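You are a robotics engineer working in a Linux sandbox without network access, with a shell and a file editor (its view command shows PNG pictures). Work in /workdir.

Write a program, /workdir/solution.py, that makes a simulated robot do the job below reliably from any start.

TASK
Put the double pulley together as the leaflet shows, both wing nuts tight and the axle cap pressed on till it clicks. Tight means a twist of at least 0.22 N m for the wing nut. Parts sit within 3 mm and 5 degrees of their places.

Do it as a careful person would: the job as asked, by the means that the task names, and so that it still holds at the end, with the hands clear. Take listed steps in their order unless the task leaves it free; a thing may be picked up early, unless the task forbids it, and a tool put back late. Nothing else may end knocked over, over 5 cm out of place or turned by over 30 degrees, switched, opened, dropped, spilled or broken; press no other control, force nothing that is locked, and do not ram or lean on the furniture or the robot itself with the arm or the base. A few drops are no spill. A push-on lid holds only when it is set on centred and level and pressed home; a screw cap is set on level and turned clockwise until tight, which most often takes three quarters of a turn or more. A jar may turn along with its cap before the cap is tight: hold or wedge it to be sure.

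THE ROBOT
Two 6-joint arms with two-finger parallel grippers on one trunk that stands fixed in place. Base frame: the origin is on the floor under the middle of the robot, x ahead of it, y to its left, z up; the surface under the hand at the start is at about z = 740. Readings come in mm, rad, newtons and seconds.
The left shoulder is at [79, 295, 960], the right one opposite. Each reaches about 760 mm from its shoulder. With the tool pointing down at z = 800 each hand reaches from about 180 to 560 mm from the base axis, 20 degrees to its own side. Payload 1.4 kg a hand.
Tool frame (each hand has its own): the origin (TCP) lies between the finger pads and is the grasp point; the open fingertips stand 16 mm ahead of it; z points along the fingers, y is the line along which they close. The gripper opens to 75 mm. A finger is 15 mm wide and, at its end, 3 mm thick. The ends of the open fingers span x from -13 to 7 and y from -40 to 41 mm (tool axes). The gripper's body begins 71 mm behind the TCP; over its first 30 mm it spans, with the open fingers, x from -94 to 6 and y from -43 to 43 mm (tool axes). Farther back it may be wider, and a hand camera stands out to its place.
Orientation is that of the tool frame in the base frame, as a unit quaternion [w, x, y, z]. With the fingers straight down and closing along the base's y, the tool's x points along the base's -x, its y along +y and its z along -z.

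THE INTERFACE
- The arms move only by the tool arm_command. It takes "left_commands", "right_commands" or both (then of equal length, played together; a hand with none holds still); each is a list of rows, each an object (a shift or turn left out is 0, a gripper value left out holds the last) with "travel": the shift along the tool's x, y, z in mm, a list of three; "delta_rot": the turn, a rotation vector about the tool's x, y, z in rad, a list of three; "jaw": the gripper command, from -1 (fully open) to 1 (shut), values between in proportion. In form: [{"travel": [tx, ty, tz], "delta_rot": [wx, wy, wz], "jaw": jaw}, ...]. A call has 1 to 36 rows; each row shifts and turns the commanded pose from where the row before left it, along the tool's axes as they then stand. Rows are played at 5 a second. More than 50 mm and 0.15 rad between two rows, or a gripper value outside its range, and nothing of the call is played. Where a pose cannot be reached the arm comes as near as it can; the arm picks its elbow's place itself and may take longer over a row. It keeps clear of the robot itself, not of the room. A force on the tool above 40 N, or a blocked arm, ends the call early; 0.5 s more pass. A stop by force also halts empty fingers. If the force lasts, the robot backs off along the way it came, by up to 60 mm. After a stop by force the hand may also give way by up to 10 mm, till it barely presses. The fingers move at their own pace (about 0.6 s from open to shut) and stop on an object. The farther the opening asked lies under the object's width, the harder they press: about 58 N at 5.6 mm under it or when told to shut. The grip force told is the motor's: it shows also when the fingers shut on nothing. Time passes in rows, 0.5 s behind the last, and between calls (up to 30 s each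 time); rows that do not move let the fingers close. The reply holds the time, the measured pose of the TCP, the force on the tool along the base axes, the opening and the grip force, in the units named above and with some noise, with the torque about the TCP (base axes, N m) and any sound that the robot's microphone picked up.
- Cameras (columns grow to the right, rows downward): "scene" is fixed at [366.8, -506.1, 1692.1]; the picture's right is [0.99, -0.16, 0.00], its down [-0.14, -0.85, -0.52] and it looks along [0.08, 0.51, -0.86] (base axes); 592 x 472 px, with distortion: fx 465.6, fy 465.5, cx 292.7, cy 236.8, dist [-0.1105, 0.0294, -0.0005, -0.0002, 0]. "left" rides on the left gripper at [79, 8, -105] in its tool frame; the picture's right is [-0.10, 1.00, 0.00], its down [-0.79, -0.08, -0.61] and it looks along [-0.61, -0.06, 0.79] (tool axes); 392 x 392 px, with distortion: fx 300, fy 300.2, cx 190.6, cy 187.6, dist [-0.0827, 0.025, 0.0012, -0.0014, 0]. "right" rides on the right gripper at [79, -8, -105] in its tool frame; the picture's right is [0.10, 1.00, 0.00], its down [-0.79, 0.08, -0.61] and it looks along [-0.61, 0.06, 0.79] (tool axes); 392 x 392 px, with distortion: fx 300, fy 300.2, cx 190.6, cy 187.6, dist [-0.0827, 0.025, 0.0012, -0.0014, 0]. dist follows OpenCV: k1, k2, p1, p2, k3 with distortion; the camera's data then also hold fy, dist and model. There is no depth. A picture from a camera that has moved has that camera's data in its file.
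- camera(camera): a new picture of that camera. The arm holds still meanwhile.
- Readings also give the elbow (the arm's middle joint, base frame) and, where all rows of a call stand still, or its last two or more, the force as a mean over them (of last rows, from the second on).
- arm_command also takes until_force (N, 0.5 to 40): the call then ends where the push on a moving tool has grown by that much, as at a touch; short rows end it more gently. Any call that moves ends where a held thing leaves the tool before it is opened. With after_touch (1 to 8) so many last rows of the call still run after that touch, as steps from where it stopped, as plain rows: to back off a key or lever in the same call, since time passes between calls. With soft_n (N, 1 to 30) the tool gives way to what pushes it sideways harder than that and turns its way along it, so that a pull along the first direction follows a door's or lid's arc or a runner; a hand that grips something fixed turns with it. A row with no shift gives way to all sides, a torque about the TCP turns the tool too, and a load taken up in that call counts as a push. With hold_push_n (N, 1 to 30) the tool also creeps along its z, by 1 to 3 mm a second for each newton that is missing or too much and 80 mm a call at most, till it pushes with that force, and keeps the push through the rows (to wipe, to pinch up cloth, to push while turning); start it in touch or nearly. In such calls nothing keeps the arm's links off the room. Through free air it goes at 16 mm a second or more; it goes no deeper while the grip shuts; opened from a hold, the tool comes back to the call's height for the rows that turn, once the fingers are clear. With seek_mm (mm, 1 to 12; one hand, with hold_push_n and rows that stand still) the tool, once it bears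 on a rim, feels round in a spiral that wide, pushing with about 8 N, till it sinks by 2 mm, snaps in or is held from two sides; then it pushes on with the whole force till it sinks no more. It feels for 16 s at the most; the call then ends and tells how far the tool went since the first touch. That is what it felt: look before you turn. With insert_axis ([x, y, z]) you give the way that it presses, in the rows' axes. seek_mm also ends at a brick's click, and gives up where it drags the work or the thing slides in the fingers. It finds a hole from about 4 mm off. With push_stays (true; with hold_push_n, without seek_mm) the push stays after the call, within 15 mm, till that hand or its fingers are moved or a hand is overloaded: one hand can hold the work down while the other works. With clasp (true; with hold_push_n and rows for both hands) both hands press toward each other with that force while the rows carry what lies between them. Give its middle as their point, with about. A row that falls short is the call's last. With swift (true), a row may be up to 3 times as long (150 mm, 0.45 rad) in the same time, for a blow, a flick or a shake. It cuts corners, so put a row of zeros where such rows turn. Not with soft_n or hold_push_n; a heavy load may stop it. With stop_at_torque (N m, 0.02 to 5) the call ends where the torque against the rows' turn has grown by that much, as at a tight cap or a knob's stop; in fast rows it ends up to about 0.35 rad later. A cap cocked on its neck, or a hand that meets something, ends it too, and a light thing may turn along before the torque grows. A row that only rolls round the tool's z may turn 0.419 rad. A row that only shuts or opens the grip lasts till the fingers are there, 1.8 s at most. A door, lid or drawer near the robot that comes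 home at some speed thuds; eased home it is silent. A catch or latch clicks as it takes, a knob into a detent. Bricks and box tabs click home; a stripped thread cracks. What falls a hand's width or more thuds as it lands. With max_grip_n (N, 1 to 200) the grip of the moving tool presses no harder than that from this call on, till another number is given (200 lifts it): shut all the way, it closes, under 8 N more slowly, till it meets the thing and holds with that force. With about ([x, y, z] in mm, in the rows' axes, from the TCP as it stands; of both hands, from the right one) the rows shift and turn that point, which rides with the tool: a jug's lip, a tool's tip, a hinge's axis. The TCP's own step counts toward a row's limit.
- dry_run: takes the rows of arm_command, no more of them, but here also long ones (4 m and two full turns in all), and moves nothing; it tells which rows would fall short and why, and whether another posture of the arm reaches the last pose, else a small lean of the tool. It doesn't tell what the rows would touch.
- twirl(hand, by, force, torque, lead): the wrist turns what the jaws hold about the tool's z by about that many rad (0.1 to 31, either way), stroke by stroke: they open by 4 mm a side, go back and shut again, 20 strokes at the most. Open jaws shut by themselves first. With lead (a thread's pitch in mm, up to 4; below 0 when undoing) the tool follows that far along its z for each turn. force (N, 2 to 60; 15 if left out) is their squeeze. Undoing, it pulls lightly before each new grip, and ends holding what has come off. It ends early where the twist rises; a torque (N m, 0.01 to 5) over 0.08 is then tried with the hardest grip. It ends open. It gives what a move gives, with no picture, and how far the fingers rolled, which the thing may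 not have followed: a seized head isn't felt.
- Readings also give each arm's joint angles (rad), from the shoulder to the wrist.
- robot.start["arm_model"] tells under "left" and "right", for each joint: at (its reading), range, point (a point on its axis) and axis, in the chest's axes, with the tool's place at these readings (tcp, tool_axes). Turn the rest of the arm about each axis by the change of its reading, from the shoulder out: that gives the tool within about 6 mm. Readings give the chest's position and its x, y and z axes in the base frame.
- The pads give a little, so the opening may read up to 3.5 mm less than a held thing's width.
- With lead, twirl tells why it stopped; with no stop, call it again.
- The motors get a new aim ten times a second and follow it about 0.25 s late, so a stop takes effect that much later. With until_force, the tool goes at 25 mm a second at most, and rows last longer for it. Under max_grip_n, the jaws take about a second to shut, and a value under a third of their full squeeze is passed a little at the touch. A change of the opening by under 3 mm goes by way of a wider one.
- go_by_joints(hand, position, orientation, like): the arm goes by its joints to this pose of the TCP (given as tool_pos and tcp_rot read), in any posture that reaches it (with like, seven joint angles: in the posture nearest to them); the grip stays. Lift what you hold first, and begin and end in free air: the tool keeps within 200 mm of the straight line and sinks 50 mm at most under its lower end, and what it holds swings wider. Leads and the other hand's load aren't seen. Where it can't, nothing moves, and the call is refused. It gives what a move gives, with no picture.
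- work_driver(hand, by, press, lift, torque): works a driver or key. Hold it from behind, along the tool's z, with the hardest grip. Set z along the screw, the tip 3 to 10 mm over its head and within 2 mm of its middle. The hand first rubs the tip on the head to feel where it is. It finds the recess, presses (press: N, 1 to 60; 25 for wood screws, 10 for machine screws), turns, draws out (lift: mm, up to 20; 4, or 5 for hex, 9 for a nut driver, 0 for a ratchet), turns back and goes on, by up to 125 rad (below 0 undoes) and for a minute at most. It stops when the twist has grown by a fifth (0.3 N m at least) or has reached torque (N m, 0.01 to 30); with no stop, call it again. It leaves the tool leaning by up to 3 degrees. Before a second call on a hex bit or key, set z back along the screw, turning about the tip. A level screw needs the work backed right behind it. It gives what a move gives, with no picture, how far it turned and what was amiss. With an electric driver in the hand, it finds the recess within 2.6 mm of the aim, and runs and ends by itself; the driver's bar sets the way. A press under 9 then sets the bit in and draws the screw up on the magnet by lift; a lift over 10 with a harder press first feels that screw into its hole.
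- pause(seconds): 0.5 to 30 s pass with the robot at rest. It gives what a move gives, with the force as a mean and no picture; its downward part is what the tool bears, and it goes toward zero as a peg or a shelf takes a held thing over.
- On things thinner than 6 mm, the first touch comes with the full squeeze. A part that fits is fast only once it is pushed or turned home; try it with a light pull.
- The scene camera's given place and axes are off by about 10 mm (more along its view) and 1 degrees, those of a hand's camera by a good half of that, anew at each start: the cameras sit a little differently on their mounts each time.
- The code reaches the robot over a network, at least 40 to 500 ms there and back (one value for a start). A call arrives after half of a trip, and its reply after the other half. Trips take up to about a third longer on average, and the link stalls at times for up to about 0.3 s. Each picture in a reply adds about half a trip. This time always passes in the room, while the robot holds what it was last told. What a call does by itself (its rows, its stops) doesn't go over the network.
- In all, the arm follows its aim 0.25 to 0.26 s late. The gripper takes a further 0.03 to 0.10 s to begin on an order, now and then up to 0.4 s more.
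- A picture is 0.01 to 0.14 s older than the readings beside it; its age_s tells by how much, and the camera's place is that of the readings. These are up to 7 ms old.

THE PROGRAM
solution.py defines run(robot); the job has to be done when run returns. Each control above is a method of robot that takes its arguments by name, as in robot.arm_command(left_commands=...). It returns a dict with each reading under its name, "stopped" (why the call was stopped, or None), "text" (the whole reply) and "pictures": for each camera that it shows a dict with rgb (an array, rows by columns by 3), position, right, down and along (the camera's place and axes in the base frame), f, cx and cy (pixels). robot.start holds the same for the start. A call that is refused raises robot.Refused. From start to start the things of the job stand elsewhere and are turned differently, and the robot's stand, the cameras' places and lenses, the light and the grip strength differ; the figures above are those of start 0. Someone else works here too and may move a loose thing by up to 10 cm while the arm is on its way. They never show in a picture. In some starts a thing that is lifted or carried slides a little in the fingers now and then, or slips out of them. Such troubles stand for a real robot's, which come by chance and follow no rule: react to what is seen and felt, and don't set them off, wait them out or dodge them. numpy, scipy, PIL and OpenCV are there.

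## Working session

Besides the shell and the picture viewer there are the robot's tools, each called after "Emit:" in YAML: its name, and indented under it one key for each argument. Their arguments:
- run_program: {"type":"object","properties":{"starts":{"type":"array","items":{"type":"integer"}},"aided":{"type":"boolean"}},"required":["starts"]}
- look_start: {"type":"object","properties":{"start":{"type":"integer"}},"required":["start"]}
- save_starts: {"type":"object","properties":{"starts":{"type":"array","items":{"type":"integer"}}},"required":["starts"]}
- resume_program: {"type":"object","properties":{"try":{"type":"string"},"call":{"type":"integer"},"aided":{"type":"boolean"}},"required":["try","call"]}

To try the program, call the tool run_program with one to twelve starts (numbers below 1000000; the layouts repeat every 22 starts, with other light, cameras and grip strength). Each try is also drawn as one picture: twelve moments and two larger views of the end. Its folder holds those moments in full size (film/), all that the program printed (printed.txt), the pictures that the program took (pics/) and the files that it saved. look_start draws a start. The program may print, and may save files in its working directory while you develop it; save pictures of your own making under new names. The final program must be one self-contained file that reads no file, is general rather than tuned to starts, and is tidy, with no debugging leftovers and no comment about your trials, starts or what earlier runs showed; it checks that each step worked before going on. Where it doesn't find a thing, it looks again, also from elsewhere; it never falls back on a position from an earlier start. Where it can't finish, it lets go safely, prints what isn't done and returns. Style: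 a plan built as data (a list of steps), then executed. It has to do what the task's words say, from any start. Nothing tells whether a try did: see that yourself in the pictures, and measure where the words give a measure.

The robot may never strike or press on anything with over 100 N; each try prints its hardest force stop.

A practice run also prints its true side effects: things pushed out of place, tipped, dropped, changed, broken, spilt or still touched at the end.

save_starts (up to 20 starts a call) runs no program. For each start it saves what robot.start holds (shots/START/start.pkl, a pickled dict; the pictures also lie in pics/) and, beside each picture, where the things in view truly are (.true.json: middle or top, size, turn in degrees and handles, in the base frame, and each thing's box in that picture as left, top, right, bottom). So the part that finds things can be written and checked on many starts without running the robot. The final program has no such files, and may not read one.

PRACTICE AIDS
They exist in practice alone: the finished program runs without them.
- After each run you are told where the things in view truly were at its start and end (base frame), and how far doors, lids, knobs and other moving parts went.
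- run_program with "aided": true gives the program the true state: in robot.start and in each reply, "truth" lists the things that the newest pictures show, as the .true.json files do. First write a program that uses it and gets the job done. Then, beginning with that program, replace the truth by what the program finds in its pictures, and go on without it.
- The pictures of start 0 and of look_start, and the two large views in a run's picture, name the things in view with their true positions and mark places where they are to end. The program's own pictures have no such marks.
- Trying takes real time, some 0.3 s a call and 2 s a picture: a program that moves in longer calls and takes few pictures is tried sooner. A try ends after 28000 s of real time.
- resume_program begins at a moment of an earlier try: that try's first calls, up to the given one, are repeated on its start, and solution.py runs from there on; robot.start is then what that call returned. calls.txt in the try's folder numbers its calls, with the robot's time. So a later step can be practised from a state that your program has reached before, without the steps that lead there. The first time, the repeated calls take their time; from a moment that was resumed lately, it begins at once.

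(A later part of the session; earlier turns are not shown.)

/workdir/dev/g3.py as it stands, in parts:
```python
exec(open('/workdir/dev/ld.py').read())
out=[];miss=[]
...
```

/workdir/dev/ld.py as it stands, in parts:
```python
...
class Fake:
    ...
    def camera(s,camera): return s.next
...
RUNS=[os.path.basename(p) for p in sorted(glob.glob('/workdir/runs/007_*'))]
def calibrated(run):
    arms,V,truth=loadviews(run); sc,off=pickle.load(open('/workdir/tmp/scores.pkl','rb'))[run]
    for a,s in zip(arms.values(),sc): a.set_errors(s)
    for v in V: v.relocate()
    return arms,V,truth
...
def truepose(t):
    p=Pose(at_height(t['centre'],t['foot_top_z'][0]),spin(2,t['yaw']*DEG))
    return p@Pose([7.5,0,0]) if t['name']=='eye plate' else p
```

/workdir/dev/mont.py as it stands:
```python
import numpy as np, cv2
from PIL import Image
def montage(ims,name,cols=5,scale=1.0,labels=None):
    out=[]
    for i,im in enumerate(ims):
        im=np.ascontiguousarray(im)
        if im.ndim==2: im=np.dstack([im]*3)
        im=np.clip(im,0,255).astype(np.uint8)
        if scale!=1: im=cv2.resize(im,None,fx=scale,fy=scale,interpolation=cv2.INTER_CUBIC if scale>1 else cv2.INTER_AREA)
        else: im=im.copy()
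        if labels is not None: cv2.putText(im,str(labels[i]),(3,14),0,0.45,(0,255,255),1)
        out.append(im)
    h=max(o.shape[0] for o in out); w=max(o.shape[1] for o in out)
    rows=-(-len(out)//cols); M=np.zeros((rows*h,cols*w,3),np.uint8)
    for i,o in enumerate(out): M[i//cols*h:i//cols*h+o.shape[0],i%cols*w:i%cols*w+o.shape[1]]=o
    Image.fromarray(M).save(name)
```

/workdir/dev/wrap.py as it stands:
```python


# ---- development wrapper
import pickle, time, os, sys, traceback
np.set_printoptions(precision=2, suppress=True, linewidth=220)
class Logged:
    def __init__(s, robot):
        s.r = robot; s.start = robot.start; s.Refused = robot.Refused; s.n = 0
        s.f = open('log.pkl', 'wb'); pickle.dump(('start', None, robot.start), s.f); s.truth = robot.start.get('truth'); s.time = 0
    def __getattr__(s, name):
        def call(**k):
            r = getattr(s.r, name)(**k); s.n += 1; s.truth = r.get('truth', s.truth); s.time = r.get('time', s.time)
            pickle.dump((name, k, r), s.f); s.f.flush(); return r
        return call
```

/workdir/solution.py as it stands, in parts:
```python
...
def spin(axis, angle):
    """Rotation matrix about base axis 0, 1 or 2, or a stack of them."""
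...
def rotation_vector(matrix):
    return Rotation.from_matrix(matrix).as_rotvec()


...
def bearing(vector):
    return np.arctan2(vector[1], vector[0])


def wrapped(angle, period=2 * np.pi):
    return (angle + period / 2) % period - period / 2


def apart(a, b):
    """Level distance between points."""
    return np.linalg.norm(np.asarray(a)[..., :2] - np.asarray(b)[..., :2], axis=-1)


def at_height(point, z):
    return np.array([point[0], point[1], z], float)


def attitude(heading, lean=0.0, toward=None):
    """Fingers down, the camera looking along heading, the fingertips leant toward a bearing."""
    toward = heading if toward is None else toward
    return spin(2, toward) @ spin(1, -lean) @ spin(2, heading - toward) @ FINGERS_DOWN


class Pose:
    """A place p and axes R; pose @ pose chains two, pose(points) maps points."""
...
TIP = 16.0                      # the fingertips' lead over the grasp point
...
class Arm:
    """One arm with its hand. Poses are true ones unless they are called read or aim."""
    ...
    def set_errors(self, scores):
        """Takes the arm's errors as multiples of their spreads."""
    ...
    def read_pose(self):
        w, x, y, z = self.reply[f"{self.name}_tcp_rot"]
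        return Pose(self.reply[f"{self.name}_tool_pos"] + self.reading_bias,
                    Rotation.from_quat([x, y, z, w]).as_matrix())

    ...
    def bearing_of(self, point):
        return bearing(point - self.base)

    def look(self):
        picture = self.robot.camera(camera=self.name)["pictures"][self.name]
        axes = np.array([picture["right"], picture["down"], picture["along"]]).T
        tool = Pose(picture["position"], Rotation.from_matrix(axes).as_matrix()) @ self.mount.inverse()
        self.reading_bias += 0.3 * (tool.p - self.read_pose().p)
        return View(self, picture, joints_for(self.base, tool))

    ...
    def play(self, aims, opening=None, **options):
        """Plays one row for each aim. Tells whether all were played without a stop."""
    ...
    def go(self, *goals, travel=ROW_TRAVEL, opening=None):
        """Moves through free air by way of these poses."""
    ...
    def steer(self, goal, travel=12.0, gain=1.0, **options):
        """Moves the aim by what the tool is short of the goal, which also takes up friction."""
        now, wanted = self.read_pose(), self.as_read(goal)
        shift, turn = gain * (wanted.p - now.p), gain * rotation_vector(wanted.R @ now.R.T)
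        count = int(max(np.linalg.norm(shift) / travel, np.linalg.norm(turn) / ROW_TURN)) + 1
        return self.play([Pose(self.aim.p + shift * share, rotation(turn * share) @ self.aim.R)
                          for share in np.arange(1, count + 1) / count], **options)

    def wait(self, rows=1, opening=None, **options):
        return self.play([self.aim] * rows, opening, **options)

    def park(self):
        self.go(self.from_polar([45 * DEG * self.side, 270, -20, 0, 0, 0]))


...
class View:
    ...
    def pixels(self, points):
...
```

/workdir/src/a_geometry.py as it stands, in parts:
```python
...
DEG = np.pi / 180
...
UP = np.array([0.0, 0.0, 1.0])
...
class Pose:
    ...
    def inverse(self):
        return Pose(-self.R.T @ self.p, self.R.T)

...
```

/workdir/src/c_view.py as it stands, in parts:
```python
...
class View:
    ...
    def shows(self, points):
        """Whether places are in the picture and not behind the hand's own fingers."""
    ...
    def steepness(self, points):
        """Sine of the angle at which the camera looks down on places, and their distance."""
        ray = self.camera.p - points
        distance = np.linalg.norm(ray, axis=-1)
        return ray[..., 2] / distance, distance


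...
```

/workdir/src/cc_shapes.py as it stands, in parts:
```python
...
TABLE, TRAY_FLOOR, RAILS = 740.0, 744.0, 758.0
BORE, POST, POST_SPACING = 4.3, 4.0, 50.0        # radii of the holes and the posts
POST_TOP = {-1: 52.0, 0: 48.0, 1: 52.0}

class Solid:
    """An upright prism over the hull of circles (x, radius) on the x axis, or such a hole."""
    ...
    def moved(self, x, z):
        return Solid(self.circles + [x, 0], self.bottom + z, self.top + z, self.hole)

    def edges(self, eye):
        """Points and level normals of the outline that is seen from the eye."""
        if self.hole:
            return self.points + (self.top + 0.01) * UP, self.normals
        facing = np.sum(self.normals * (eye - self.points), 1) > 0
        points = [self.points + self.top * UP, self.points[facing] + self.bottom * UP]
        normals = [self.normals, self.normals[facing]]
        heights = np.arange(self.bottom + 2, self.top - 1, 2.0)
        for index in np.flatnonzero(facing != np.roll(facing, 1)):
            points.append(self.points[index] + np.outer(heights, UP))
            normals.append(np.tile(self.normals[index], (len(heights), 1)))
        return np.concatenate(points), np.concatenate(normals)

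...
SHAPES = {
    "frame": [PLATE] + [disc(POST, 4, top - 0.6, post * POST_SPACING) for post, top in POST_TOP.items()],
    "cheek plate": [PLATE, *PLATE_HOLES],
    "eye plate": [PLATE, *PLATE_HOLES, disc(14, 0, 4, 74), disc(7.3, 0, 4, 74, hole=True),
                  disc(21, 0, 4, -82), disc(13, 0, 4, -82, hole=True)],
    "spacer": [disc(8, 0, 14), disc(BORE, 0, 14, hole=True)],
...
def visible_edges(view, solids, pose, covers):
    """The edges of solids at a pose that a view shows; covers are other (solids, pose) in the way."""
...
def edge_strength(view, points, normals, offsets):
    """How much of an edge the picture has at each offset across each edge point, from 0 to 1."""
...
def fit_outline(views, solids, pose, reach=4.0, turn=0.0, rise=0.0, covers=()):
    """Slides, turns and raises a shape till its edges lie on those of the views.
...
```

View /workdir/tmp/b.png

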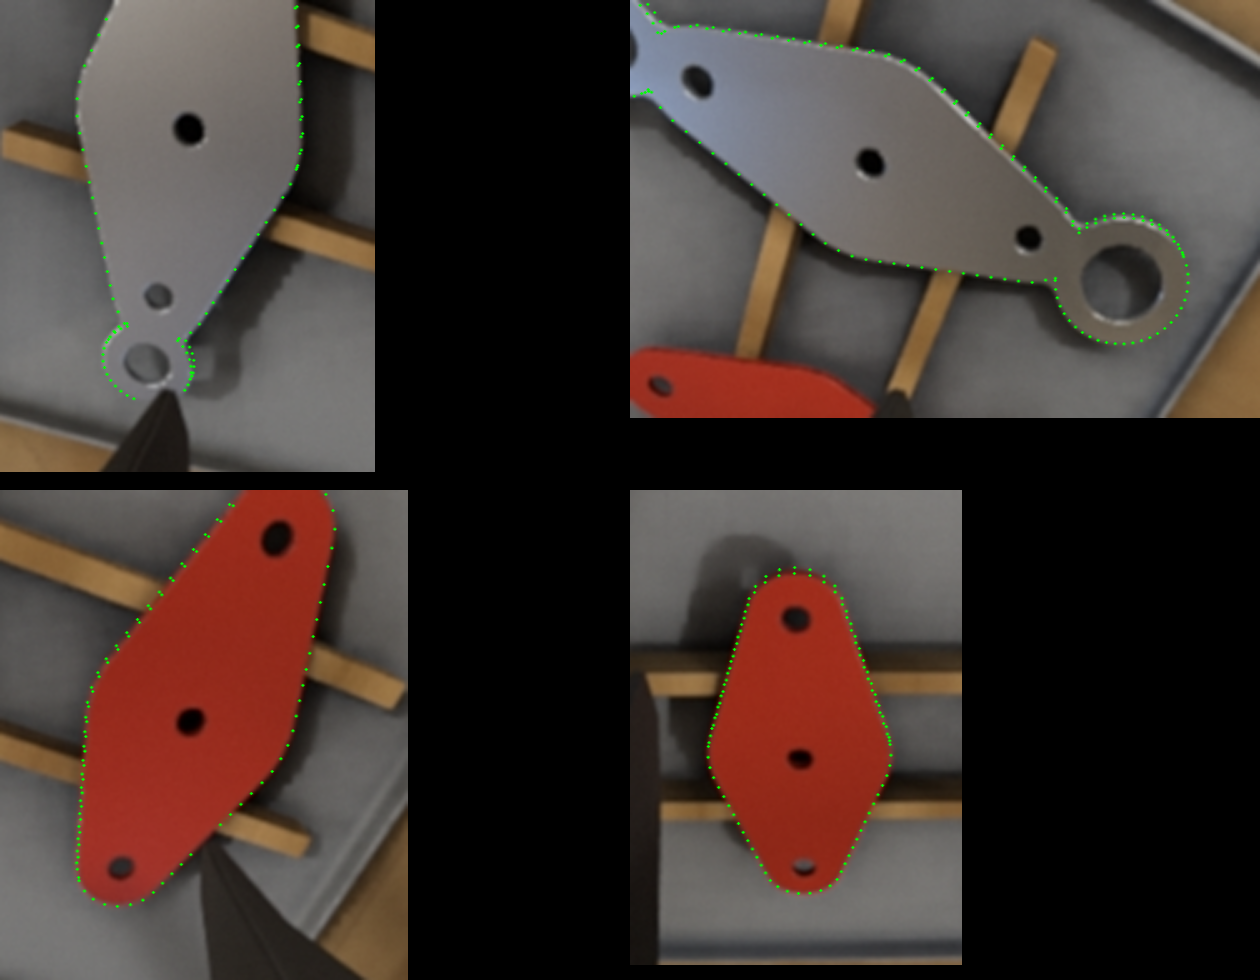

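```bash
cd /workdir && python - <<'E'
import re
s=open('src/cc_shapes.py').read()
s=s.replace("            return self.points + self.top * UP, self.normals\n","            return self.points + (self.top + 0.01) * UP, self.normals\n")
s=s.replace("POST_TOP = {-1: 52.0, 0: 47.0, 1: 52.0}","POST_TOP = {-1: 52.0, 0: 48.0, 1: 52.0}")
open('src/cc_shapes.py','w').write(s)
E
cat > dev/dims.py <<'E'
exec(open('/workdir/dev/ld.py').read())
# radial edge profiles round the plates' holes and rings
acc={}
for run in RUNS[:8]:
    arms,V,truth=calibrated(run)
    for name in('eye plate','cheek plate'):
        t=[t for t in truth if t['name']==name][0]; p=truepose(t)
        W=sorted([v for v in V if v.shows(p.p[None]).all()],key=lambda v:v.steepness(p.p)[1]/v.steepness(p.p)[0]**2)[:3]
        for v in W:
            q,s=fit_outline([v],SHAPES[name][:4],p,5,4*DEG,rise=3)
            for i,so in enumerate(SHAPES[name]):
                P,N=so.edges(q.inverse()(v.camera.p)); P=q(P); N=N@q.R.T
                PP,NN=visible_edges(v,SHAPES[name],q,()); 
                k=np.array([np.linalg.norm(PP-x,axis=1).min()<1e-6 for x in P])
                if k.sum()<0.6*len(so.points): continue
                off=np.arange(-4,4,0.05); st=edge_strength(v,P[k],N[k],off); w=np.abs(off)<2.5
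                e=off[w][st[:,w].argmax(1)]; n=N[k]@q.R
                A=np.c_[n[:,:2],np.ones(len(n))]; wt=np.ones(len(e))
                for _ in range(5): f=np.linalg.lstsq(A*wt[:,None],e*wt,rcond=None)[0]; wt=1/np.hypot(1,(e-A@f)/0.2)
                acc.setdefault((name,i),[]).append(f)
for k,f in acc.items(): print(k,SHAPES[k[0]][k[1]].circles.tolist(),len(f),np.median(f,0),np.std(f,0))
E
python dev/dims.py
```

```text
('eye plate', 0) [[-50.0, 14.0], [0.0, 29.5], [50.0, 14.0]] 23 [0.07 0.04 0.06] [0.27 0.16 0.12]
('eye plate', 2) [[0.0, 4.3]] 24 [-0.01 -0.06 -0.32] [0.33 0.19 0.37]
('eye plate', 3) [[50.0, 4.3]] 21 [-0.06 -0.11 -0.27] [0.49 0.29 0.27]
('eye plate', 4) [[74.0, 14.0]] 17 [-0.39 -0.13  0.07] [0.51 0.38 0.14]
('eye plate', 5) [[74.0, 7.3]] 17 [-0.16 -0.26 -0.11] [0.67 0.39 0.22]
('eye plate', 1) [[-50.0, 4.3]] 19 [ 0.04  0.05 -0.27] [0.38 0.25 0.37]
('eye plate', 6) [[-82.0, 21.0]] 18 [-0.01  0.11 -0.09] [0.69 0.34 0.21]
('eye plate', 7) [[-82.0, 13.0]] 15 [ 0.08  0.   -0.3 ] [0.36 0.29 0.18]
('cheek plate', 0) [[-50.0, 14.0], [0.0, 29.5], [50.0, 14.0]] 23 [-0.05  0.02  0.04] [0.15 0.1  0.09]
('cheek plate', 1) [[-50.0, 4.3]] 18 [-0.21  0.06 -0.11] [0.24 0.19 0.21]
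('cheek plate', 2) [[0.0, 4.3]] 24 [-0.05  0.02 -0.25] [0.22 0.23 0.27]
('cheek plate', 3) [[50.0, 4.3]] 20 [ 0.23 -0.07 -0.15] [0.21 0.27 0.22]
```

```bash
cd /workdir && sed -i 's/^BORE, POST, POST_SPACING = 4.3,/BORE, POST, POST_SPACING = 4.15,/' src/cc_shapes.py && cat > dev/xbase.py <<'E'

START=int(os.getcwd().split('start')[-1].split('_')[0])
KIND={'pulley frame':'frame','brass spacer':'spacer','pulley wheel':'wheel','axle cap':'cap','wing nut':'wing nut','eye plate':'eye plate','cheek plate':'cheek plate'}
def truepose(t):
    p=Pose(at_height(t['centre'],t['foot_top_z'][0]),spin(2,t['yaw']*DEG))
    return p@Pose([7.5,0,0]) if t['name']=='eye plate' else p
def overlay(v,items,name,k=2.5):
    im=cv2.resize(v.rgb,None,fx=k,fy=k,interpolation=cv2.INTER_CUBIC)
    for i,(solids,pose) in enumerate(items):
        P,N=visible_edges(v,solids,pose,[x for j,x in enumerate(items) if j!=i])
        for u in (v.pixels(P)+.5)*k-.5: cv2.circle(im,(int(u[0]*16),int(u[1]*16)),14,[(0,255,0),(0,255,255),(255,255,0)][i],-1,cv2.LINE_AA,4)
    cv2.imwrite(name+'.jpg',im[:,:,::-1])
GR={'frame':(8,24),'spacer':(16,3),'wheel':(52,2),'eye plate':(59,-6),'cheek plate':(59,-6),'wing nut':(16,3),'cap':(18,3)}
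class X:
    def __init__(s,robot):
        s.r=Logged(robot); s.arms={n:Arm(s.r,n) for n in('left','right')}
        for a,sc in zip(s.arms.values(),SCORES[START]): a.set_errors(np.array(sc))
        s.solids=list(SHAPES['frame']); s.k=0
    def truth(s,kind=None):
        return [(truepose(t),t) for t in s.r.truth if KIND.get(t['name'])==kind]
    def tell(s,tag,kind,near):
        T=s.truth(kind)
        if T:
            p,t=min(T,key=lambda x:np.linalg.norm(x[0].p-near)); print('   truth',tag,kind,p.p,t['yaw'],'tilt',t['tilt'])
    def st(s,a,tag):
        r=a.reply; print(f'[{s.r.n}] t={s.r.time:.0f}',tag,a.name[0],'p',a.pose.p,'aim-read',a.aim.p-a.read_pose().p,'F',a.force,'M',r[a.name+'_moment'],'w',a.opening,r[a.name+'_gripper_force'],r['stopped'] or '',r.get('sound',''))
    def snap(s,v,items,tag):
        s.k+=1; overlay(v,items,f'o{s.k:02d}_{tag}')
    def pick(s,a,kind,pose,heading=None,lean=0,toward=None,grip=None,tip=None):
        w,tp=GR[kind]; tip=tp if tip is None else tip; R=attitude(a.bearing_of(pose.p) if heading is None else heading,lean,toward)
        goal=lambda: Pose(pose.p+tip*UP-R[:,2]*(TIP if not lean else 12),R)
        op=min(75,w+20)
        a.go(Pose(at_height(a.pose.p,max(870,a.pose.p[2])),a.pose.R),Pose(at_height(goal().p,870),R),goal()+45*UP,opening=op)
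        a.steer(goal()+30*UP); a.wait(); v=a.look()
        new,sc=fit_outline([v],SHAPES[kind],pose,6,0 if kind in('spacer','wheel','cap') else 5*DEG); print('fit',kind,new.p-pose.p,np.degrees(wrapped(new.yaw-pose.yaw)),sc); pose=new
        s.snap(v,[(SHAPES[kind],pose)],'hover')
        for h in(14,5,0): a.steer(goal()+h*UP)
        s.st(a,'at grasp'); print('   err',a.pose.p-goal().p)
        a.wait(4,opening=0,**({} if grip is None else dict(max_grip_n=grip))); s.st(a,'closed')
        held=a.pose.inverse()@pose; held.p[1]=0 if not lean else held.p[1]
        a.go(a.pose+25*UP,Pose(at_height(a.pose.p,870),R),travel=25); s.st(a,'lifted')
        return held
    def see_held(s,a,kind,held,v):
        p,sc=fit_outline([v],SHAPES[kind],v.tool@held,3,0 if kind in('spacer','wheel','cap') else 3*DEG,rise=2)
        new=v.tool.inverse()@p; print('   held',held.p,'->',new.p,'turn',np.degrees(rotation_vector(held.R.T@new.R)),'%.2f'%sc); return new
    def see_frame(s,v,covers=(),rise=2):
        p,sc=fit_outline([v],s.solids,s.frame,4,3*DEG,rise=rise,covers=covers); print('   frame',p.p,'%.2f'%np.degrees(p.yaw),'d',p.p-s.frame.p,'%.2f'%sc); s.frame=p
    def align(s,a,kind,held,post,heading):
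        top=POST_TOP[post]
        def goal(z):
            t=a.pose@held; yaw=heading-bearing(-(spin(2,-t.yaw)@a.pose.R)[:,0])
            if 'plate' in kind: yaw=s.frame.yaw+np.pi*round(wrapped(yaw-s.frame.yaw)/np.pi)
            return Pose(s.frame([post*50,0,z]),spin(2,yaw))@held.inverse()
        if 'plate' in kind: top=52
        g=goal(top+35); a.go(Pose(at_height(g.p,870),g.R),g)
        for h in(20,6):
            a.steer(goal(top+h)); a.wait(); v=a.look(); held=s.see_held(a,kind,held,v); s.see_frame(v,[(SHAPES[kind],v.tool@held)])
            s.snap(v,[(s.solids,s.frame),(SHAPES[kind],v.tool@held)],kind.replace(' ','')); print('   err',a.pose.p-goal(top+h).p)
        for h in (4,2.5,1.5):
            a.steer(goal(top+h)); print('   err',a.pose.p-goal(top+h).p)
        return held,goal,top
    def put(s,a,kind,held,post,level,heading):
        held,goal,top=s.align(a,kind,held,post,heading)
        for z in(top-4,top-12,level+3,level-1):
            ok=a.steer(goal(z),travel=5,until_force=10); s.st(a,f'down {z}'); print('   err',a.pose.p-goal(z).p)
            if not ok: break
        if a.pose.p[2]-goal(top).p[2]>-3:
            a.wait(2,hold_push_n=10,seek_mm=4); s.st(a,'seek'); print(a.reply['text'][-400:]); print('   err',a.pose.p-goal(top).p)
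            a.play([a.aim+-z*UP for z in np.arange(3,a.pose.p[2]-goal(level).p[2]+4,3)],until_force=10); s.st(a,'down')
        a.wait(3,opening=min(75,GR[kind][0]+10)); s.st(a,'opened')
        a.steer(a.pose+(top+12-level)*UP); a.wait(); v=a.look()
        sh=SHAPES[kind]
        if kind=='eye plate' and np.cos((v.tool@held).yaw-s.frame.yaw)<0: s.frame=s.frame@Pose([0,0,0],spin(2,np.pi)); s.solids=[Solid(x.circles*[-1,1],x.bottom,x.top,x.hole) for x in s.solids]
        s.solids+=[x.moved(post*50,level) for x in sh]; s.see_frame(v); s.snap(v,[(s.solids,s.frame)],'after'); s.tell('placed',kind,s.frame([post*50,0,level])); s.tell('','frame',s.frame.p)
    def save(s,name): pickle.dump((s.frame.p,s.frame.R,[(x.circles,x.bottom,x.top,x.hole) for x in s.solids]),open(f'/workdir/tmp/{name}_{START}.pkl','wb'))
    def load(s,name):
        p,R,S=pickle.load(open(f'/workdir/tmp/{name}_{START}.pkl','rb')); s.frame=Pose(p,R); s.solids=[Solid(*x) for x in S]
E
cat > dev/x1.py <<'E'
def run(robot):
    x=X(robot); L,R=x.arms.values()
    L.park(); R.park(); x.r.camera(camera='scene'); T0=list(x.r.truth)
    things=lambda kind:[truepose(t) for t in T0 if KIND.get(t['name'])==kind]
    fr=things('frame')[0]; a=L if fr.p[1]>0 else R
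    h0=a.bearing_of(fr.p); h=fr.yaw+np.pi/2+np.pi*round(wrapped(h0-fr.yaw-np.pi/2)/np.pi)
    held=x.pick(a,'frame',fr,h); a.wait(); v=a.look(); held=x.see_held(a,'frame',held,v); x.snap(v,[(SHAPES['frame'],v.tool@held)],'frame'); x.tell('lifted','frame',fr.p)
    g=max([Pose([290,0,740],spin(2,y))@held.inverse() for y in(np.pi/2,-np.pi/2)],key=a.room)
    a.go(Pose(at_height(g.p,870),g.R),g+25*UP); a.steer(g+10*UP); a.steer(g+-3*UP,travel=4,until_force=6); x.st(a,'frame down'); print('err',a.pose.p-g.p)
    x.frame=a.pose@held; x.frame=Pose(at_height(x.frame.p,740),spin(2,x.frame.yaw)); a.wait(3,opening=30); a.steer(a.pose+45*UP); a.wait(); v=a.look(); x.see_frame(v); x.snap(v,[(x.solids,x.frame)],'set'); x.tell('set','frame',x.frame.p)
    a.go(a.pose+40*UP); a.park()
    sp=sorted(things('spacer'),key=lambda p:apart(p.p,R.base))
    for p,post in zip(sp,(-1,1)):
        held=x.pick(R,'spacer',p,R.bearing_of(p.p)+(80*DEG if apart(p.p,R.base)>470 else 0)); x.put(R,'spacer',held,post,4,0)
    p=min(things('wheel'),key=lambda p:apart(p.p,R.base))
    held=x.pick(R,'wheel',p); x.put(R,'wheel',held,0,4,90*DEG); R.go(R.pose+40*UP); R.park()
    p=things('eye plate')[0]; h0=L.bearing_of(p.p); h=p.yaw+np.pi*round(wrapped(h0-p.yaw)/np.pi)
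    held=x.pick(L,'eye plate',p,h); x.put(L,'eye plate',held,0,18,-90*DEG); L.go(L.pose+40*UP); L.park()
    x.save('a'); print('END',x.r.n)
E
cat > dev/mk.sh <<'E'
#!/bin/bash
cd /workdir
python - <<'P' > tmp/scores.py
import pickle
d=pickle.load(open('/workdir/tmp/scores.pkl','rb'))
print('SCORES=',{int(k.split('start')[1]):[s.round(4).tolist() for s in v[0]] for k,v in d.items()})
P
cat src/*.py dev/wrap.py tmp/scores.py dev/xbase.py $1 > solution.py
E
chmod +x dev/mk.sh; dev/mk.sh dev/x1.py; python -c "import ast;ast.parse(open('solution.py').read())"
```

```text
(no output)
```

Emit:
run_program:
  starts: [10]
  aided: true

```text
start 10: the program crashed; ended at 66 s after 33 calls; force stops 0; side effects: none; picture: runs/008_start10/film.png
truly, at the start (base frame, mm): pulley frame middle [613.0, -49.0, 766.0], turned 54.0 degrees; pulley wheel middle [350.0, -198.0, 746.0], turned -4.0 degrees; cheek plate middle [561.0, 195.0, 760.0], turned -104.0 degrees; eye plate middle [460.0, 222.0, 760.0], turned -104.0 degrees; brass spacer middle [704.0, -475.0, 747.0], turned 147.0 degrees; brass spacer middle [406.0, -312.0, 751.0], turned 68.0 degrees; pulley wheel middle [446.0, -186.0, 746.0], turned 16.0 degrees; brass spacer middle [563.0, -177.0, 747.0], turned 157.0 degrees; brass spacer middle [627.0, -182.0, 747.0], turned -86.0 degrees; wing nut middle [489.0, -46.0, 750.0], turned 148.0 degrees; wing nut middle [431.0, -40.0, 750.0], turned 113.0 degrees; axle cap middle [411.0, -529.0, 747.0], turned -48.0 degrees; wheel tray middle [518.0, -347.0, 747.0], turned -90.0 degrees; plate tray middle [512.0, 203.0, 749.0], turned -104.0 degrees
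truly, at the end (base frame, mm): pulley frame middle [613.0, -49.0, 766.0], turned 54.0 degrees; pulley wheel middle [350.0, -198.0, 746.0], turned -4.0 degrees; cheek plate middle [561.0, 195.0, 760.0], turned -104.0 degrees; eye plate middle [460.0, 222.0, 760.0], turned -104.0 degrees; brass spacer middle [704.0, -475.0, 747.0], turned 147.0 degrees; brass spacer middle [362.0, -131.0, 747.0], turned 67.0 degrees; pulley wheel middle [446.0, -186.0, 746.0], turned 16.0 degrees; brass spacer middle [563.0, -177.0, 747.0], turned 157.0 degrees; brass spacer middle [627.0, -182.0, 747.0], turned -86.0 degrees; wing nut middle [489.0, -46.0, 750.0], turned 148.0 degrees; wing nut middle [431.0, -40.0, 750.0], turned 113.0 degrees; axle cap middle [411.0, -529.0, 747.0], turned -48.0 degrees; blue tray middle [413.0, 733.0, 755.0], turned -90.0 degrees; plate tray middle [512.0, 203.0, 749.0], turned -104.0 degrees; wheel tray middle [518.0, -347.0, 747.0], turned -90.0 degrees
fit frame [1.7  3.05 0.  ] 1.548776539963023 0.4602212370681143
[10] t=23 at grasp r p [528.06 -80.55 772.54] aim-read [ 1.01  0.09 -6.02] F [0.2 0.4 0.5] M [-0.02, 0.02, 0.0] w 28.0 0.1  
   err [-86.64 -34.6   -7.46]
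[11] t=25 closed r p [527.91 -81.06 771.36] aim-read [ 1.11  0.59 -4.82] F [0.4 0.4 0.4] M [0.0, -0.01, 0.04] w 0.0 38.6  
[12] t=27 lifted r p [503.55 -92.58 866.72] aim-read [1.71 0.95 3.31] F [2.  0.7 0.1] M [0.02, 0.02, -0.01] w 0.0 38.0  
   held [-49.35   0.    32.6 ] -> [-47.03   3.67  30.58] turn [-0.07  0.05  3.63] 0.15
   truth lifted frame [613. -49. 740.] 54.0 tilt 0
[17] t=35 frame down r p [241.42   1.06 766.22] aim-read [ 1.92  0.36 -3.46] F [-0.5 -1.1  0.4] M [0.0, 0.03, 0.05] w 0.0 38.6  
err [-1.24  0.81 -4.09]
   frame [285.64   4.47 741.5 ] 87.94 d [-3.05  3.77  1.5 ] 0.10
   truth set frame [613. -49. 740.] 54.0 tilt 0
fit spacer [-0.9 -1.   0. ] 0.0 0.607292388850795
[30] t=58 at grasp r p [ 402.85 -312.87  762.65] aim-read [ 1.79 -1.9  -2.52] F [ 0.8  0.  -0.3] M [0.02, -0.02, 0.03] w 36.0 0.0  
   err [-2.25  0.13 -0.35]
[31] t=60 closed r p [ 403.05 -313.16  762.66] aim-read [ 1.59 -1.6  -2.52] F [-0.2  0.6  0.1] M [0.01, 0.01, -0.03] w 14.0 49.9  
[32] t=62 lifted r p [ 403.53 -311.89  865.82] aim-read [-0.47 -1.29  4.2 ] F [ 2.4 -0.6 -1. ] M [-0.01, 0.03, 0.05] w 14.0 50.3  
Traceback (most recent call last):
  File "solution.py", line 782, in run
    held=x.pick(R,'spacer',p,R.bearing_of(p.p)+(80*DEG if apart(p.p,R.base)>470 else 0)); x.put(R,'spacer',held,post,4,0)
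                                                                                          ~~~~~^^^^^^^^^^^^^^^^^^^^^^^^^^
  File "solution.py", line 754, in put
    held,goal,top=s.align(a,kind,held,post,heading)
                  ~~~~~~~^^^^^^^^^^^^^^^^^^^^^^^^^^
  File "solution.py", line 746, in align
    g=goal(top+35); a.go(Pose(at_height(g.p,870),g.R),g)
                    ~~~~^^^^^^^^^^^^^^^^^^^^^^^^^^^^^^^^
  File "solution.py", line 302, in go
    raise Trouble(f"the {self.name} arm was stopped: {self.reply['stopped']}")
<run_path>.Trouble: the right arm was stopped: stopped in row 16 (right hand): the held thing left the tool; the commanded pose is now the measured one
```

```bash
cd /workdir && python - <<'E'
s=open('dev/x1.py').read()
s=s.replace("    things=lambda","""    for hd,op in((0,75),(90,75),(90,20),(-45,20)):
        R.go(Pose([300,-60,830],attitude(hd*DEG)),opening=op); L.go(Pose([300,110,880],attitude(-90*DEG,45*DEG)),opening=75); L.wait(); v=L.look()
        pickle.dump((R.pose.p,R.pose.R,op,v.joints),open(f'hand{x.r.n}.pkl','wb'))
    L.go(L.pose+60*UP); L.park(); R.go(R.pose+60*UP); R.park()
    things=lambda""")
s=s.replace("(80*DEG if apart(p.p,R.base)>470 else 0)","(-95*DEG if apart(p.p,R.base)>470 else 0)")
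open('dev/x1.py','w').write(s)
E
dev/mk.sh dev/x1.py
```

```text
(no output)
```

Emit:
run_program:
  starts: [4]
  aided: true

```text
start 4: the program ran to its end; ended at 307 s after 156 calls; force stops 0; side effects: none; picture: runs/009_start4/film.png
truly, at the start (base frame, mm): pulley frame middle [425.0, 100.0, 766.0], turned 36.0 degrees; pulley wheel middle [409.0, -417.0, 746.0], turned -164.0 degrees; cheek plate middle [573.0, 341.0, 760.0], turned -77.0 degrees; eye plate middle [471.0, 319.0, 760.0], turned -77.0 degrees; brass spacer middle [299.0, -282.0, 747.0], turned 57.0 degrees; brass spacer middle [561.0, -13.0, 747.0], turned -53.0 degrees; pulley wheel middle [592.0, -265.0, 750.0], turned 165.0 degrees; brass spacer middle [485.0, -7.0, 747.0], turned 20.0 degrees; brass spacer middle [555.0, -156.0, 751.0], turned -10.0 degrees; wing nut middle [519.0, -95.0, 750.0], turned 58.0 degrees; wing nut middle [629.0, -9.0, 750.0], turned -64.0 degrees; axle cap middle [400.0, -155.0, 751.0], turned -104.0 degrees; wheel tray middle [518.0, -247.0, 747.0], turned -90.0 degrees; plate tray middle [525.0, 326.0, 749.0], turned -77.0 degrees
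truly, at the end (base frame, mm): pulley frame middle [288.0, 2.0, 766.0], turned 90.0 degrees; pulley wheel middle [288.0, 2.0, 750.0], turned -55.0 degrees; cheek plate middle [573.0, 341.0, 760.0], turned -77.0 degrees; eye plate middle [287.0, 6.0, 794.0], turned -90.0 degrees; brass spacer middle [204.0, -43.0, 747.0], turned 104.0 degrees; brass spacer middle [561.0, -13.0, 747.0], turned -53.0 degrees; pulley wheel middle [592.0, -265.0, 750.0], turned 165.0 degrees; brass spacer middle [485.0, -7.0, 747.0], turned 20.0 degrees; brass spacer middle [248.0, 38.0, 747.0], turned 71.0 degrees; wing nut middle [519.0, -95.0, 750.0], turned 58.0 degrees; wing nut middle [629.0, -9.0, 750.0], turned -64.0 degrees; axle cap middle [400.0, -155.0, 751.0], turned -104.0 degrees; plate tray middle [525.0, 326.0, 749.0], turned -77.0 degrees; wheel tray middle [518.0, -247.0, 747.0], turned -90.0 degrees
 M [-0.01, -0.02, 0.01] w 74.6 0.0  
   err [-2.12  0.57 -1.69]
[134] t=254 closed l p [470.2  314.06 766.91] aim-read [-0.94  3.12  2.73] F [-0.5 -0.3  2.4] M [0.0, 0.05, 0.02] w 58.0 52.3  
[135] t=256 lifted l p [469.31 311.33 856.51] aim-read [ 0.96  2.72 13.39] F [-0.9 -0.2 -2.6] M [-0.03, 0.02, -0.05] w 58.0 52.4  
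   held [-1.34  0.    8.89] -> [-0.69 -0.23  9.4 ] turn [ 0.    0.   -0.07] 0.67
   frame [285.68  -1.51 744.  ] 89.82 d [ 0.36 -2.99 -0.9 ] 0.77
   err [-0.67  4.17 -0.6 ]
   held [-0.69 -0.23  9.4 ] -> [-0.69 -0.23  9.4 ] turn [ 0.    0.   -0.04] 0.64
   frame [286.05  -3.79 744.6 ] 90.00 d [ 0.37 -2.29  0.6 ] 0.81
   err [-0.83  3.38 -1.75]
   err [-0.05  0.32  0.25]
   err [0.84 0.53 0.15]
   err [ 0.14 -1.17 -0.37]
[146] t=271 down 48 l p [286.47  -4.26 805.32] aim-read [-0.38  2.2   0.06] F [-0.5  0.7 -0.1] M [-0.1, 0.04, -0.02] w 58.0 51.9  
   err [ 0.14 -1.07  3.32]
[147] t=273 down 40 l p [287.66  -3.55 804.23] aim-read [ -1.7    2.54 -10.11] F [-0.7  0.5  7.5] M [-0.03, 0.06, 0.05] w 58.0 51.8  
   err [ 1.33 -0.36 10.22]
[148] t=275 down 21 l p [285.48  -1.49 806.33] aim-read [0. 0. 0.] F [ 0.2 -0.8 -1. ] M [0.02, 0.0, 0.02] w 58.0 52.1 stopped in row 6 (left hand): the force on the tool changed by as much as was asked; the commanded pose now lies on the row's line, as far along as the tool got 
   err [-0.84  1.7  31.32]
[149] t=293 seek l p [287.64  -2.82 804.06] aim-read [0. 0. 0.] F [ 0.3 -0.6  8.4] M [0.06, 0.03, 0.01] w 58.0 52.0  
nt: [-0.03, 0.0, -0.01]
right_width: 61.7
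right_gripper_force: 0.0
right_joint angles: [-0.815, 0.138, 0.0, 1.883, 1.07, 1.569, -0.007]
right_elbow: [99.1, -341.0, 1222.0]
left joints allow a turn about the tool's z of: [1.396, -2.793]
the left tool went since the first touch: [0.7, 0.0, -0.1]
chest position: [-0.1, 0.2, 960.0]
chest axes: [[1.0, 0.0, 0.0001], [0.0, 1.0, 0.0], [-0.0001, 0.0, 1.0]]
   err [ 1.31  0.37 -1.95]
[150] t=295 down l p [285.96  -0.95 805.66] aim-read [0. 0. 0.] F [ 0.6 -0.3 -1.4] M [0.05, 0.03, 0.02] w 58.0 51.7 stopped in row 7 (left hand): the force on the tool changed by as much as was asked; the commanded pose now lies on the row's line, as far along as the tool got 
[151] t=297 opened l p [286.75  -2.43 805.47] aim-read [-0.8  1.5  0.2] F [-0.3 -0.2  0.1] M [0.0, -0.01, 0.03] w 69.0 0.1  
   frame [285.66  -1.77 747.8 ] -90.00 d [-0.39  2.02  3.2 ] 0.35
   truth placed eye plate [287.   -1.5 792. ] -90.0 tilt 0
   truth  frame [288.   2. 740.] 90.0 tilt 0
END 156
```

```bash
cd /workdir && cut -c1-210 runs/009_start4/printed.txt | grep -v -E '^(right_|left_|chest|left joints|right joints)' | head -130; ls runs/009_start4
```

```text
fit frame [-1.35  0.75  0.  ] 0.4118134152502863 0.5731792744950923
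[30] t=69 at grasp l p [423.37 102.13 777.54] aim-read [ 0.52 -0.36 -0.34] F [-1.3 -0.6 -0.4] M [0.02, 0.04, -0.02] w 28.2 0.0  
   err [-0.28  1.38 -2.46]
[31] t=71 closed l p [423.67 102.13 777.74] aim-read [ 0.22 -0.36 -0.54] F [-0.5  0.2  0.5] M [-0.05, 0.14, -0.01] w 7.2 51.8  
[32] t=73 lifted l p [422.53 103.43 859.21] aim-read [ 1.18 -1.32 10.73] F [-1.5  1.9 -2.3] M [-0.04, -0.03, -0.05] w 7.2 52.1  
   held [-1.37  0.   37.73] -> [-1.48 -0.33 37.43] turn [-0.    0.    0.35] 0.58
   truth lifted frame [424. 101. 820.] 36.0 tilt 0
[37] t=83 frame down l p [288.41   0.02 781.01] aim-read [0. 0. 0.] F [-0.1  0.5 -0.9] M [-0.01, 0.05, 0.04] w 7.1 52.0 stopped in row 4 (left hand): the force on the tool changed by as much as was asked; the c
err [-0.38 -0.33  3.57]
   frame [289.59   0.45 742.6 ] 90.14 d [-0.14  0.8   2.6 ] 0.57
   truth set frame [291.   1. 740.] 90.0 tilt 0
fit spacer [ 0.55 -0.65  0.  ] 0.0 0.6144688191693624
[50] t=105 at grasp r p [ 299.03 -282.84  759.9 ] aim-read [-1.17  2.59  0.18] F [-0.2  0.4  6. ] M [-0.08, 0.0, -0.06] w 36.2 0.0  
   err [-0.52 -0.19  0.9 ]
[51] t=107 closed r p [ 299.82 -282.58  760.25] aim-read [-1.97  2.29 -0.22] F [-0.2 -1.2  1.9] M [0.03, 0.02, 0.02] w 14.6 51.7  
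[52] t=109 lifted r p [ 300.51 -283.9   865.64] aim-read [-0.71  1.38  4.41] F [ 0.4  0.1 -0.3] M [0.02, -0.04, -0.01] w 14.6 52.0  
   held [ 0.2   0.   20.25] -> [-0.94  0.43 20.95] turn [ 0. -0.  0.] 0.65
   frame [288.78   0.79 745.  ] 90.21 d [-0.8   0.33  2.4 ] 0.52
   err [ 2.49 -1.43 -3.25]
   held [-0.94  0.43 20.95] -> [-0.75  0.52 20.65] turn [-0. -0.  0.] 0.63
   frame [288.79   0.53 745.3 ] 90.03 d [ 0.   -0.26  0.3 ] 0.54
   err [-0.39 -0.3  -0.46]
   err [-1.07 -1.08 -0.96]
   err [-0.28  0.1  -0.58]
   err [ 0.2   1.16 -0.45]
[63] t=124 down 48.0 r p [288.94 -49.73 815.82] aim-read [-3.2   2.37  1.82] F [ 0.1  0.6 -0.6] M [-0.01, 0.0, 0.0] w 14.6 52.1  
   err [0.8  0.26 1.87]
[64] t=125 down 40.0 r p [288.24 -49.49 813.  ] aim-read [-3.28  1.89 -5.34] F [-0.2 -1.3  6.5] M [-0.08, -0.03, -0.01] w 14.6 52.3  
   err [0.11 0.49 7.06]
[65] t=127 down 7 r p [285.94 -51.3  815.07] aim-read [0. 0. 0.] F [-0.2 -2.2  0.1] M [0.05, 0.0, 0.03] w 14.6 52.8 stopped in row 5 (right hand): the force on the tool changed by as much as was asked; the comm
   err [-2.2  -1.31 42.12]
[66] t=145 seek r p [287.62 -50.29 812.95] aim-read [0. 0. 0.] F [ 0.   0.2 10. ] M [-0.05, 0.01, 0.01] w 14.6 52.1  
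: [-0.05, 0.01, 0.01]
the right tool went since the first touch: [0.1, 0.5, 0.0]
   err [-0.51 -0.31 -5.  ]
[67] t=147 down r p [285.49 -50.49 815.8 ] aim-read [0. 0. 0.] F [0.7 0.1 1.7] M [-0.04, 0.07, -0.01] w 14.6 51.8 stopped in row 6 (right hand): the force on the tool changed by as much as was asked; the comman
[68] t=149 opened r p [286.54 -49.43 814.18] aim-read [-1.1 -1.1  1.5] F [-0.1  0.3 -0.5] M [0.04, 0.03, 0.03] w 25.6 0.1  
   frame [289.43   0.14 744.4 ] 90.08 d [ 0.64 -0.39 -0.9 ] 0.48
   truth placed spacer [204. -43. 737.] 104.0 tilt 90
   truth  frame [291.   1. 740.] 90.0 tilt 0
fit spacer [-0.7  -1.75  0.  ] 0.0 0.5690175437018211
[78] t=163 at grasp r p [ 554.38 -156.4   763.91] aim-read [-2.69 -2.24 -4.  ] F [-2.3 -0.6  0.1] M [-0.01, -0.02, 0.01] w 35.6 0.0  
   err [0.08 1.35 0.91]
[79] t=165 closed r p [ 554.68 -157.56  764.02] aim-read [-2.99 -1.04 -4.1 ] F [-1.3 -0.4  0.3] M [-0.01, 0.0, 0.0] w 13.9 51.9  
[80] t=168 lifted r p [ 554.5  -158.48  866.79] aim-read [0.08 0.91 3.15] F [-4.7 -0.9 -0.1] M [-0.01, -0.01, 0.01] w 13.8 52.1  
   held [-0.12  0.   20.01] -> [-2.28  0.42 23.62] turn [-0. -0. -0.] 0.62
   frame [288.74   0.96 745.7 ] 90.07 d [-0.69  0.82  1.3 ] 0.50
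   err [ 3.14 -1.53 -6.41]
   held [-2.28  0.42 23.62] -> [-2.73  0.45 24.32] turn [-0.  0. -0.] 0.60
   frame [288.05   1.14 746.2 ] 90.42 d [-0.69  0.18  0.5 ] 0.51
   err [ 2.13 -0.75 -1.22]
   err [-1.    0.06 -1.51]
   err [-0.45 -0.62 -1.51]
   err [-1.11 -0.06 -0.81]
[91] t=182 down 48.0 r p [285.88  52.1  822.25] aim-read [-2.67 -0.12  1.83] F [ 0.2 -0.3  0.3] M [0.01, -0.03, 0.02] w 13.8 51.5  
   err [0.93 1.51 3.73]
[92] t=183 down 40.0 r p [285.62  51.36 817.23] aim-read [-3.33 -0.85 -5.  ] F [0.3 0.6 4. ] M [-0.05, -0.03, -0.01] w 13.8 52.3  
   err [0.66 0.76 6.71]
[93] t=185 down 7 r p [281.55  47.35 817.34] aim-read [0. 0. 0.] F [-0.5 -1.2 -0.3] M [-0.03, 0.03, 0.01] w 13.8 52.1 stopped in row 6 (right hand): the force on the tool changed by as much as was asked; the co
   err [-3.41 -3.25 39.82]
[94] t=187 opened r p [283.19  49.31 816.97] aim-read [-1.7 -2.   0.2] F [ 0.5 -0.1 -0.8] M [-0.03, 0.0, -0.01] w 25.8 0.1  
   frame [288.84   0.64 745.7 ] 90.37 d [ 0.8 -0.5 -0.5] 0.46
   truth placed spacer [248.  38. 737.] 71.0 tilt 90
   truth  frame [291.   1. 740.] 90.0 tilt 0
fit wheel [-0.85 -2.4   0.  ] 0.0 0.6967414032705102
[104] t=204 at grasp r p [ 407.02 -419.51  758.99] aim-read [-2.36 -4.79  1.81] F [-1.1  0.6  2.7] M [-0.04, 0.0, -0.02] w 71.8 0.2  
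   err [-1.13 -0.11  0.99]
[105] t=205 closed r p [ 407.65 -420.91  758.8 ] aim-read [-2.96 -3.39  2.01] F [0.3 0.1 1.5] M [-0.05, 0.01, -0.01] w 50.8 51.9  
[106] t=208 lifted r p [ 407.41 -419.01  859.92] aim-read [ 0.15 -1.91 10.15] F [ 0.1  0.  -1.1] M [-0.01, -0.03, -0.04] w 50.8 52.0  
   held [-0.09  0.   18.79] -> [-0.48  0.27 17.99] turn [-0. -0.  0.] 0.56
   frame [289.     1.08 743.  ] 90.30 d [ 0.16  0.43 -2.7 ] 0.50
   err [0.39 0.21 3.36]
   held [-0.48  0.27 17.99] -> [-0.43  0.22 17.99] turn [ 0. -0. -0.] 0.57
   frame [289.37   0.83 744.8 ] 90.00 d [ 0.36 -0.24  1.8 ] 0.50
   err [-0.23  1.1  -1.26]
   err [-0.82  0.71 -0.12]
   err [ 0.64  0.07 -0.49]
   err [-0.06 -0.54 -0.27]
[117] t=223 down 44.0 r p [289.51  -0.16 806.41] aim-read [-3.2  -3.84  2.1 ] F [ 1.1 -0.5 -0.7] M [0.01, -0.01, 0.0] w 50.8 51.9  
   err [ 0.04 -0.65 -0.38]
[118] t=224 down 36.0 r p [289.86   0.48 800.49] aim-read [-3.56 -3.78  0.46] F [ 0.6 -1.  -0.6] M [0.02, -0.01, 0.0] w 50.8 52.5  
   err [ 0.39 -0.01  1.7 ]
[119] t=227 down 7 r p [289.51   0.09 768.88] aim-read [-3.62 -3.41  1.35] F [-0.3 -0.7 -0.1] M [-0.01, 0.02, -0.02] w 50.8 52.2  
   err [ 0.04 -0.4  -0.91]
[120] t=228 down 3 r p [289.21   0.66 766.97] aim-read [-3.35 -3.6   0.14] F [ 0.2 -0.7  2. ] M [0.07, 0.01, 0.02] w 50.8 51.8  
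   err [-0.26  0.17  1.18]
[121] t=230 opened r p [290.3    1.55 767.21] aim-read [-4.45 -4.5  -0.16] F [-0.1 -1.   1.4] M [0.01, 0.03, 0.01] w 61.7 0.1  
   frame [285.32   1.48 744.9 ] 89.82 d [-4.05  0.65  0.1 ] 0.48
   truth placed wheel [288.   2. 744.] -55.0 tilt 0
   truth  frame [288.   2. 740.] 90.0 tilt 0
fit eye plate [-1.95  1.2   0.  ] 0.0 0.6943713577938805
[133] t=252 at grasp l p [468.61 313.46 766.31] aim-read [0.66 3.72 3.33] F [-0.6 -1.   0.4] M [-0.01, -0.02, 0.01] w 74.6 0.0  
   err [-2.12  0.57 -1.69]
[134] t=254 closed l p [470.2  314.06 766.91] aim-read [-0.94  3.12  2.73] F [-0.5 -0.3  2.4] M [0.0, 0.05, 0.02] w 58.0 52.3  
[135] t=256 lifted l p [469.31 311.33 856.51] aim-read [ 0.96  2.72 13.39] F [-0.9 -0.2 -2.6] M [-0.03, 0.02, -0.05] w 58.0 52.4  
   held [-1.34  0.    8.89] -> [-0.69 -0.23  9.4 ] turn [ 0.    0.   -0.07] 0.67
   frame [285.68  -1.51 744.  ] 89.82 d [ 0.36 -2.99 -0.9 ] 0.77
   err [-0.67  4.17 -0.6 ]
   held [-0.69 -0.23  9.4 ] -> [-0.69 -0.23  9.4 ] turn [ 0.    0.   -0.04] 0.64
   frame [286.05  -3.79 744.6 ] 90.00 d [ 0.37 -2.29  0.6 ] 0.81
   err [-0.83  3.38 -1.75]
   err [-0.05  0.32  0.25]
   err [0.84 0.53 0.15]
   err [ 0.14 -1.17 -0.37]
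[146] t=271 down 48 l p [286.47  -4.26 805.32] aim-read [-0.38  2.2   0.06] F [-0.5  0.7 -0.1] M [-0.1, 0.04, -0.02] w 58.0 51.9  
   err [ 0.14 -1.07  3.32]
[147] t=273 down 40 l p [287.66  -3.55 804.23] aim-read [ -1.7    2.54 -10.11] F [-0.7  0.5  7.5] M [-0.03, 0.06, 0.05] w 58.0 51.8  
   err [ 1.33 -0.36 10.22]
[148] t=275 down 21 l p [285.48  -1.49 806.33] aim-read [0. 0. 0.] F [ 0.2 -0.8 -1. ] M [0.02, 0.0, 0.02] w 58.0 52.1 stopped in row 6 (left hand): the force on the tool changed by as much as was asked; the com
   err [-0.84  1.7  31.32]
[149] t=293 seek l p [287.64  -2.82 804.06] aim-read [0. 0. 0.] F [ 0.3 -0.6  8.4] M [0.06, 0.03, 0.01] w 58.0 52.0  
nt: [-0.03, 0.0, -0.01]
the left tool went since the first touch: [0.7, 0.0, -0.1]
   err [ 1.31  0.37 -1.95]
[150] t=295 down l p [285.96  -0.95 805.66] aim-read [0. 0. 0.] F [ 0.6 -0.3 -1.4] M [0.05, 0.03, 0.02] w 58.0 51.7 stopped in row 7 (left hand): the force on the tool changed by as much as was asked; the comma
[151] t=297 opened l p [286.75  -2.43 805.47] aim-read [-0.8  1.5  0.2] F [-0.3 -0.2  0.1] M [0.0, -0.01, 0.03] w 69.0 0.1  
   frame [285.66  -1.77 747.8 ] -90.00 d [-0.39  2.02  3.2 ] 0.35
   truth placed eye plate [287.   -1.5 792. ] -90.0 tilt 0
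   truth  frame [288.   2. 740.] 90.0 tilt 0
END 156
calls.txt
film
film.png
hand11.pkl
hand15.pkl
hand19.pkl
hand7.pkl
log.pkl
o01_hover.jpg
o02_frame.jpg
o03_set.jpg
o04_hover.jpg
o05_spacer.jpg
o06_spacer.jpg
o07_after.jpg
o08_hover.jpg
o09_spacer.jpg
o10_spacer.jpg
o11_after.jpg
o12_hover.jpg
o13_wheel.jpg
o14_wheel.jpg
o15_after.jpg
o16_hover.jpg
o17_eyeplate.jpg
o18_eyeplate.jpg
o19_after.jpg
pics
printed.txt
solution.py
```

```bash
cd /workdir && cat > dev/m.py <<'E'
import sys,glob,cv2,numpy as np
sys.path.insert(0,'/workdir/dev'); from mont import montage
# usage: m.py cols scale crop(x0,y0,x1,y1 fractions or -) files...
cols,scale,crop=int(sys.argv[1]),float(sys.argv[2]),sys.argv[3]; fs=sys.argv[4:]; ims=[]
for f in fs:
    im=cv2.imread(f)[:,:,::-1]
    if crop!='-':
        a=np.array(list(map(float,crop.split(','))))*np.array(im.shape[1::-1]*2); a=a.astype(int); im=im[a[1]:a[3],a[0]:a[2]]
    ims.append(im)
montage(ims,'/workdir/tmp/a.png',cols,scale,[f.split('/')[-1][:18] for f in fs])
E
python dev/m.py 3 0.75 0.1,0.2,0.9,1 runs/009_start4/o{05,06,10,14,17,18}*; cp tmp/a.png tmp/b.png; ls runs/009_start4/pics | head -20; python dev/m.py 4 1.1 - $(ls runs/009_start4/pics/*left.png | sed -n 2,5p)
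```

```text
000_left.json
000_left.png
000_right.json
000_right.png
000_scene.json
000_scene.png
004_scene.json
004_scene.png
010_left.json
010_left.png
015_left.json
015_left.png
020_left.json
020_left.png
025_left.json
025_left.png
036_left.json
036_left.png
045_left.json
045_left.png
```

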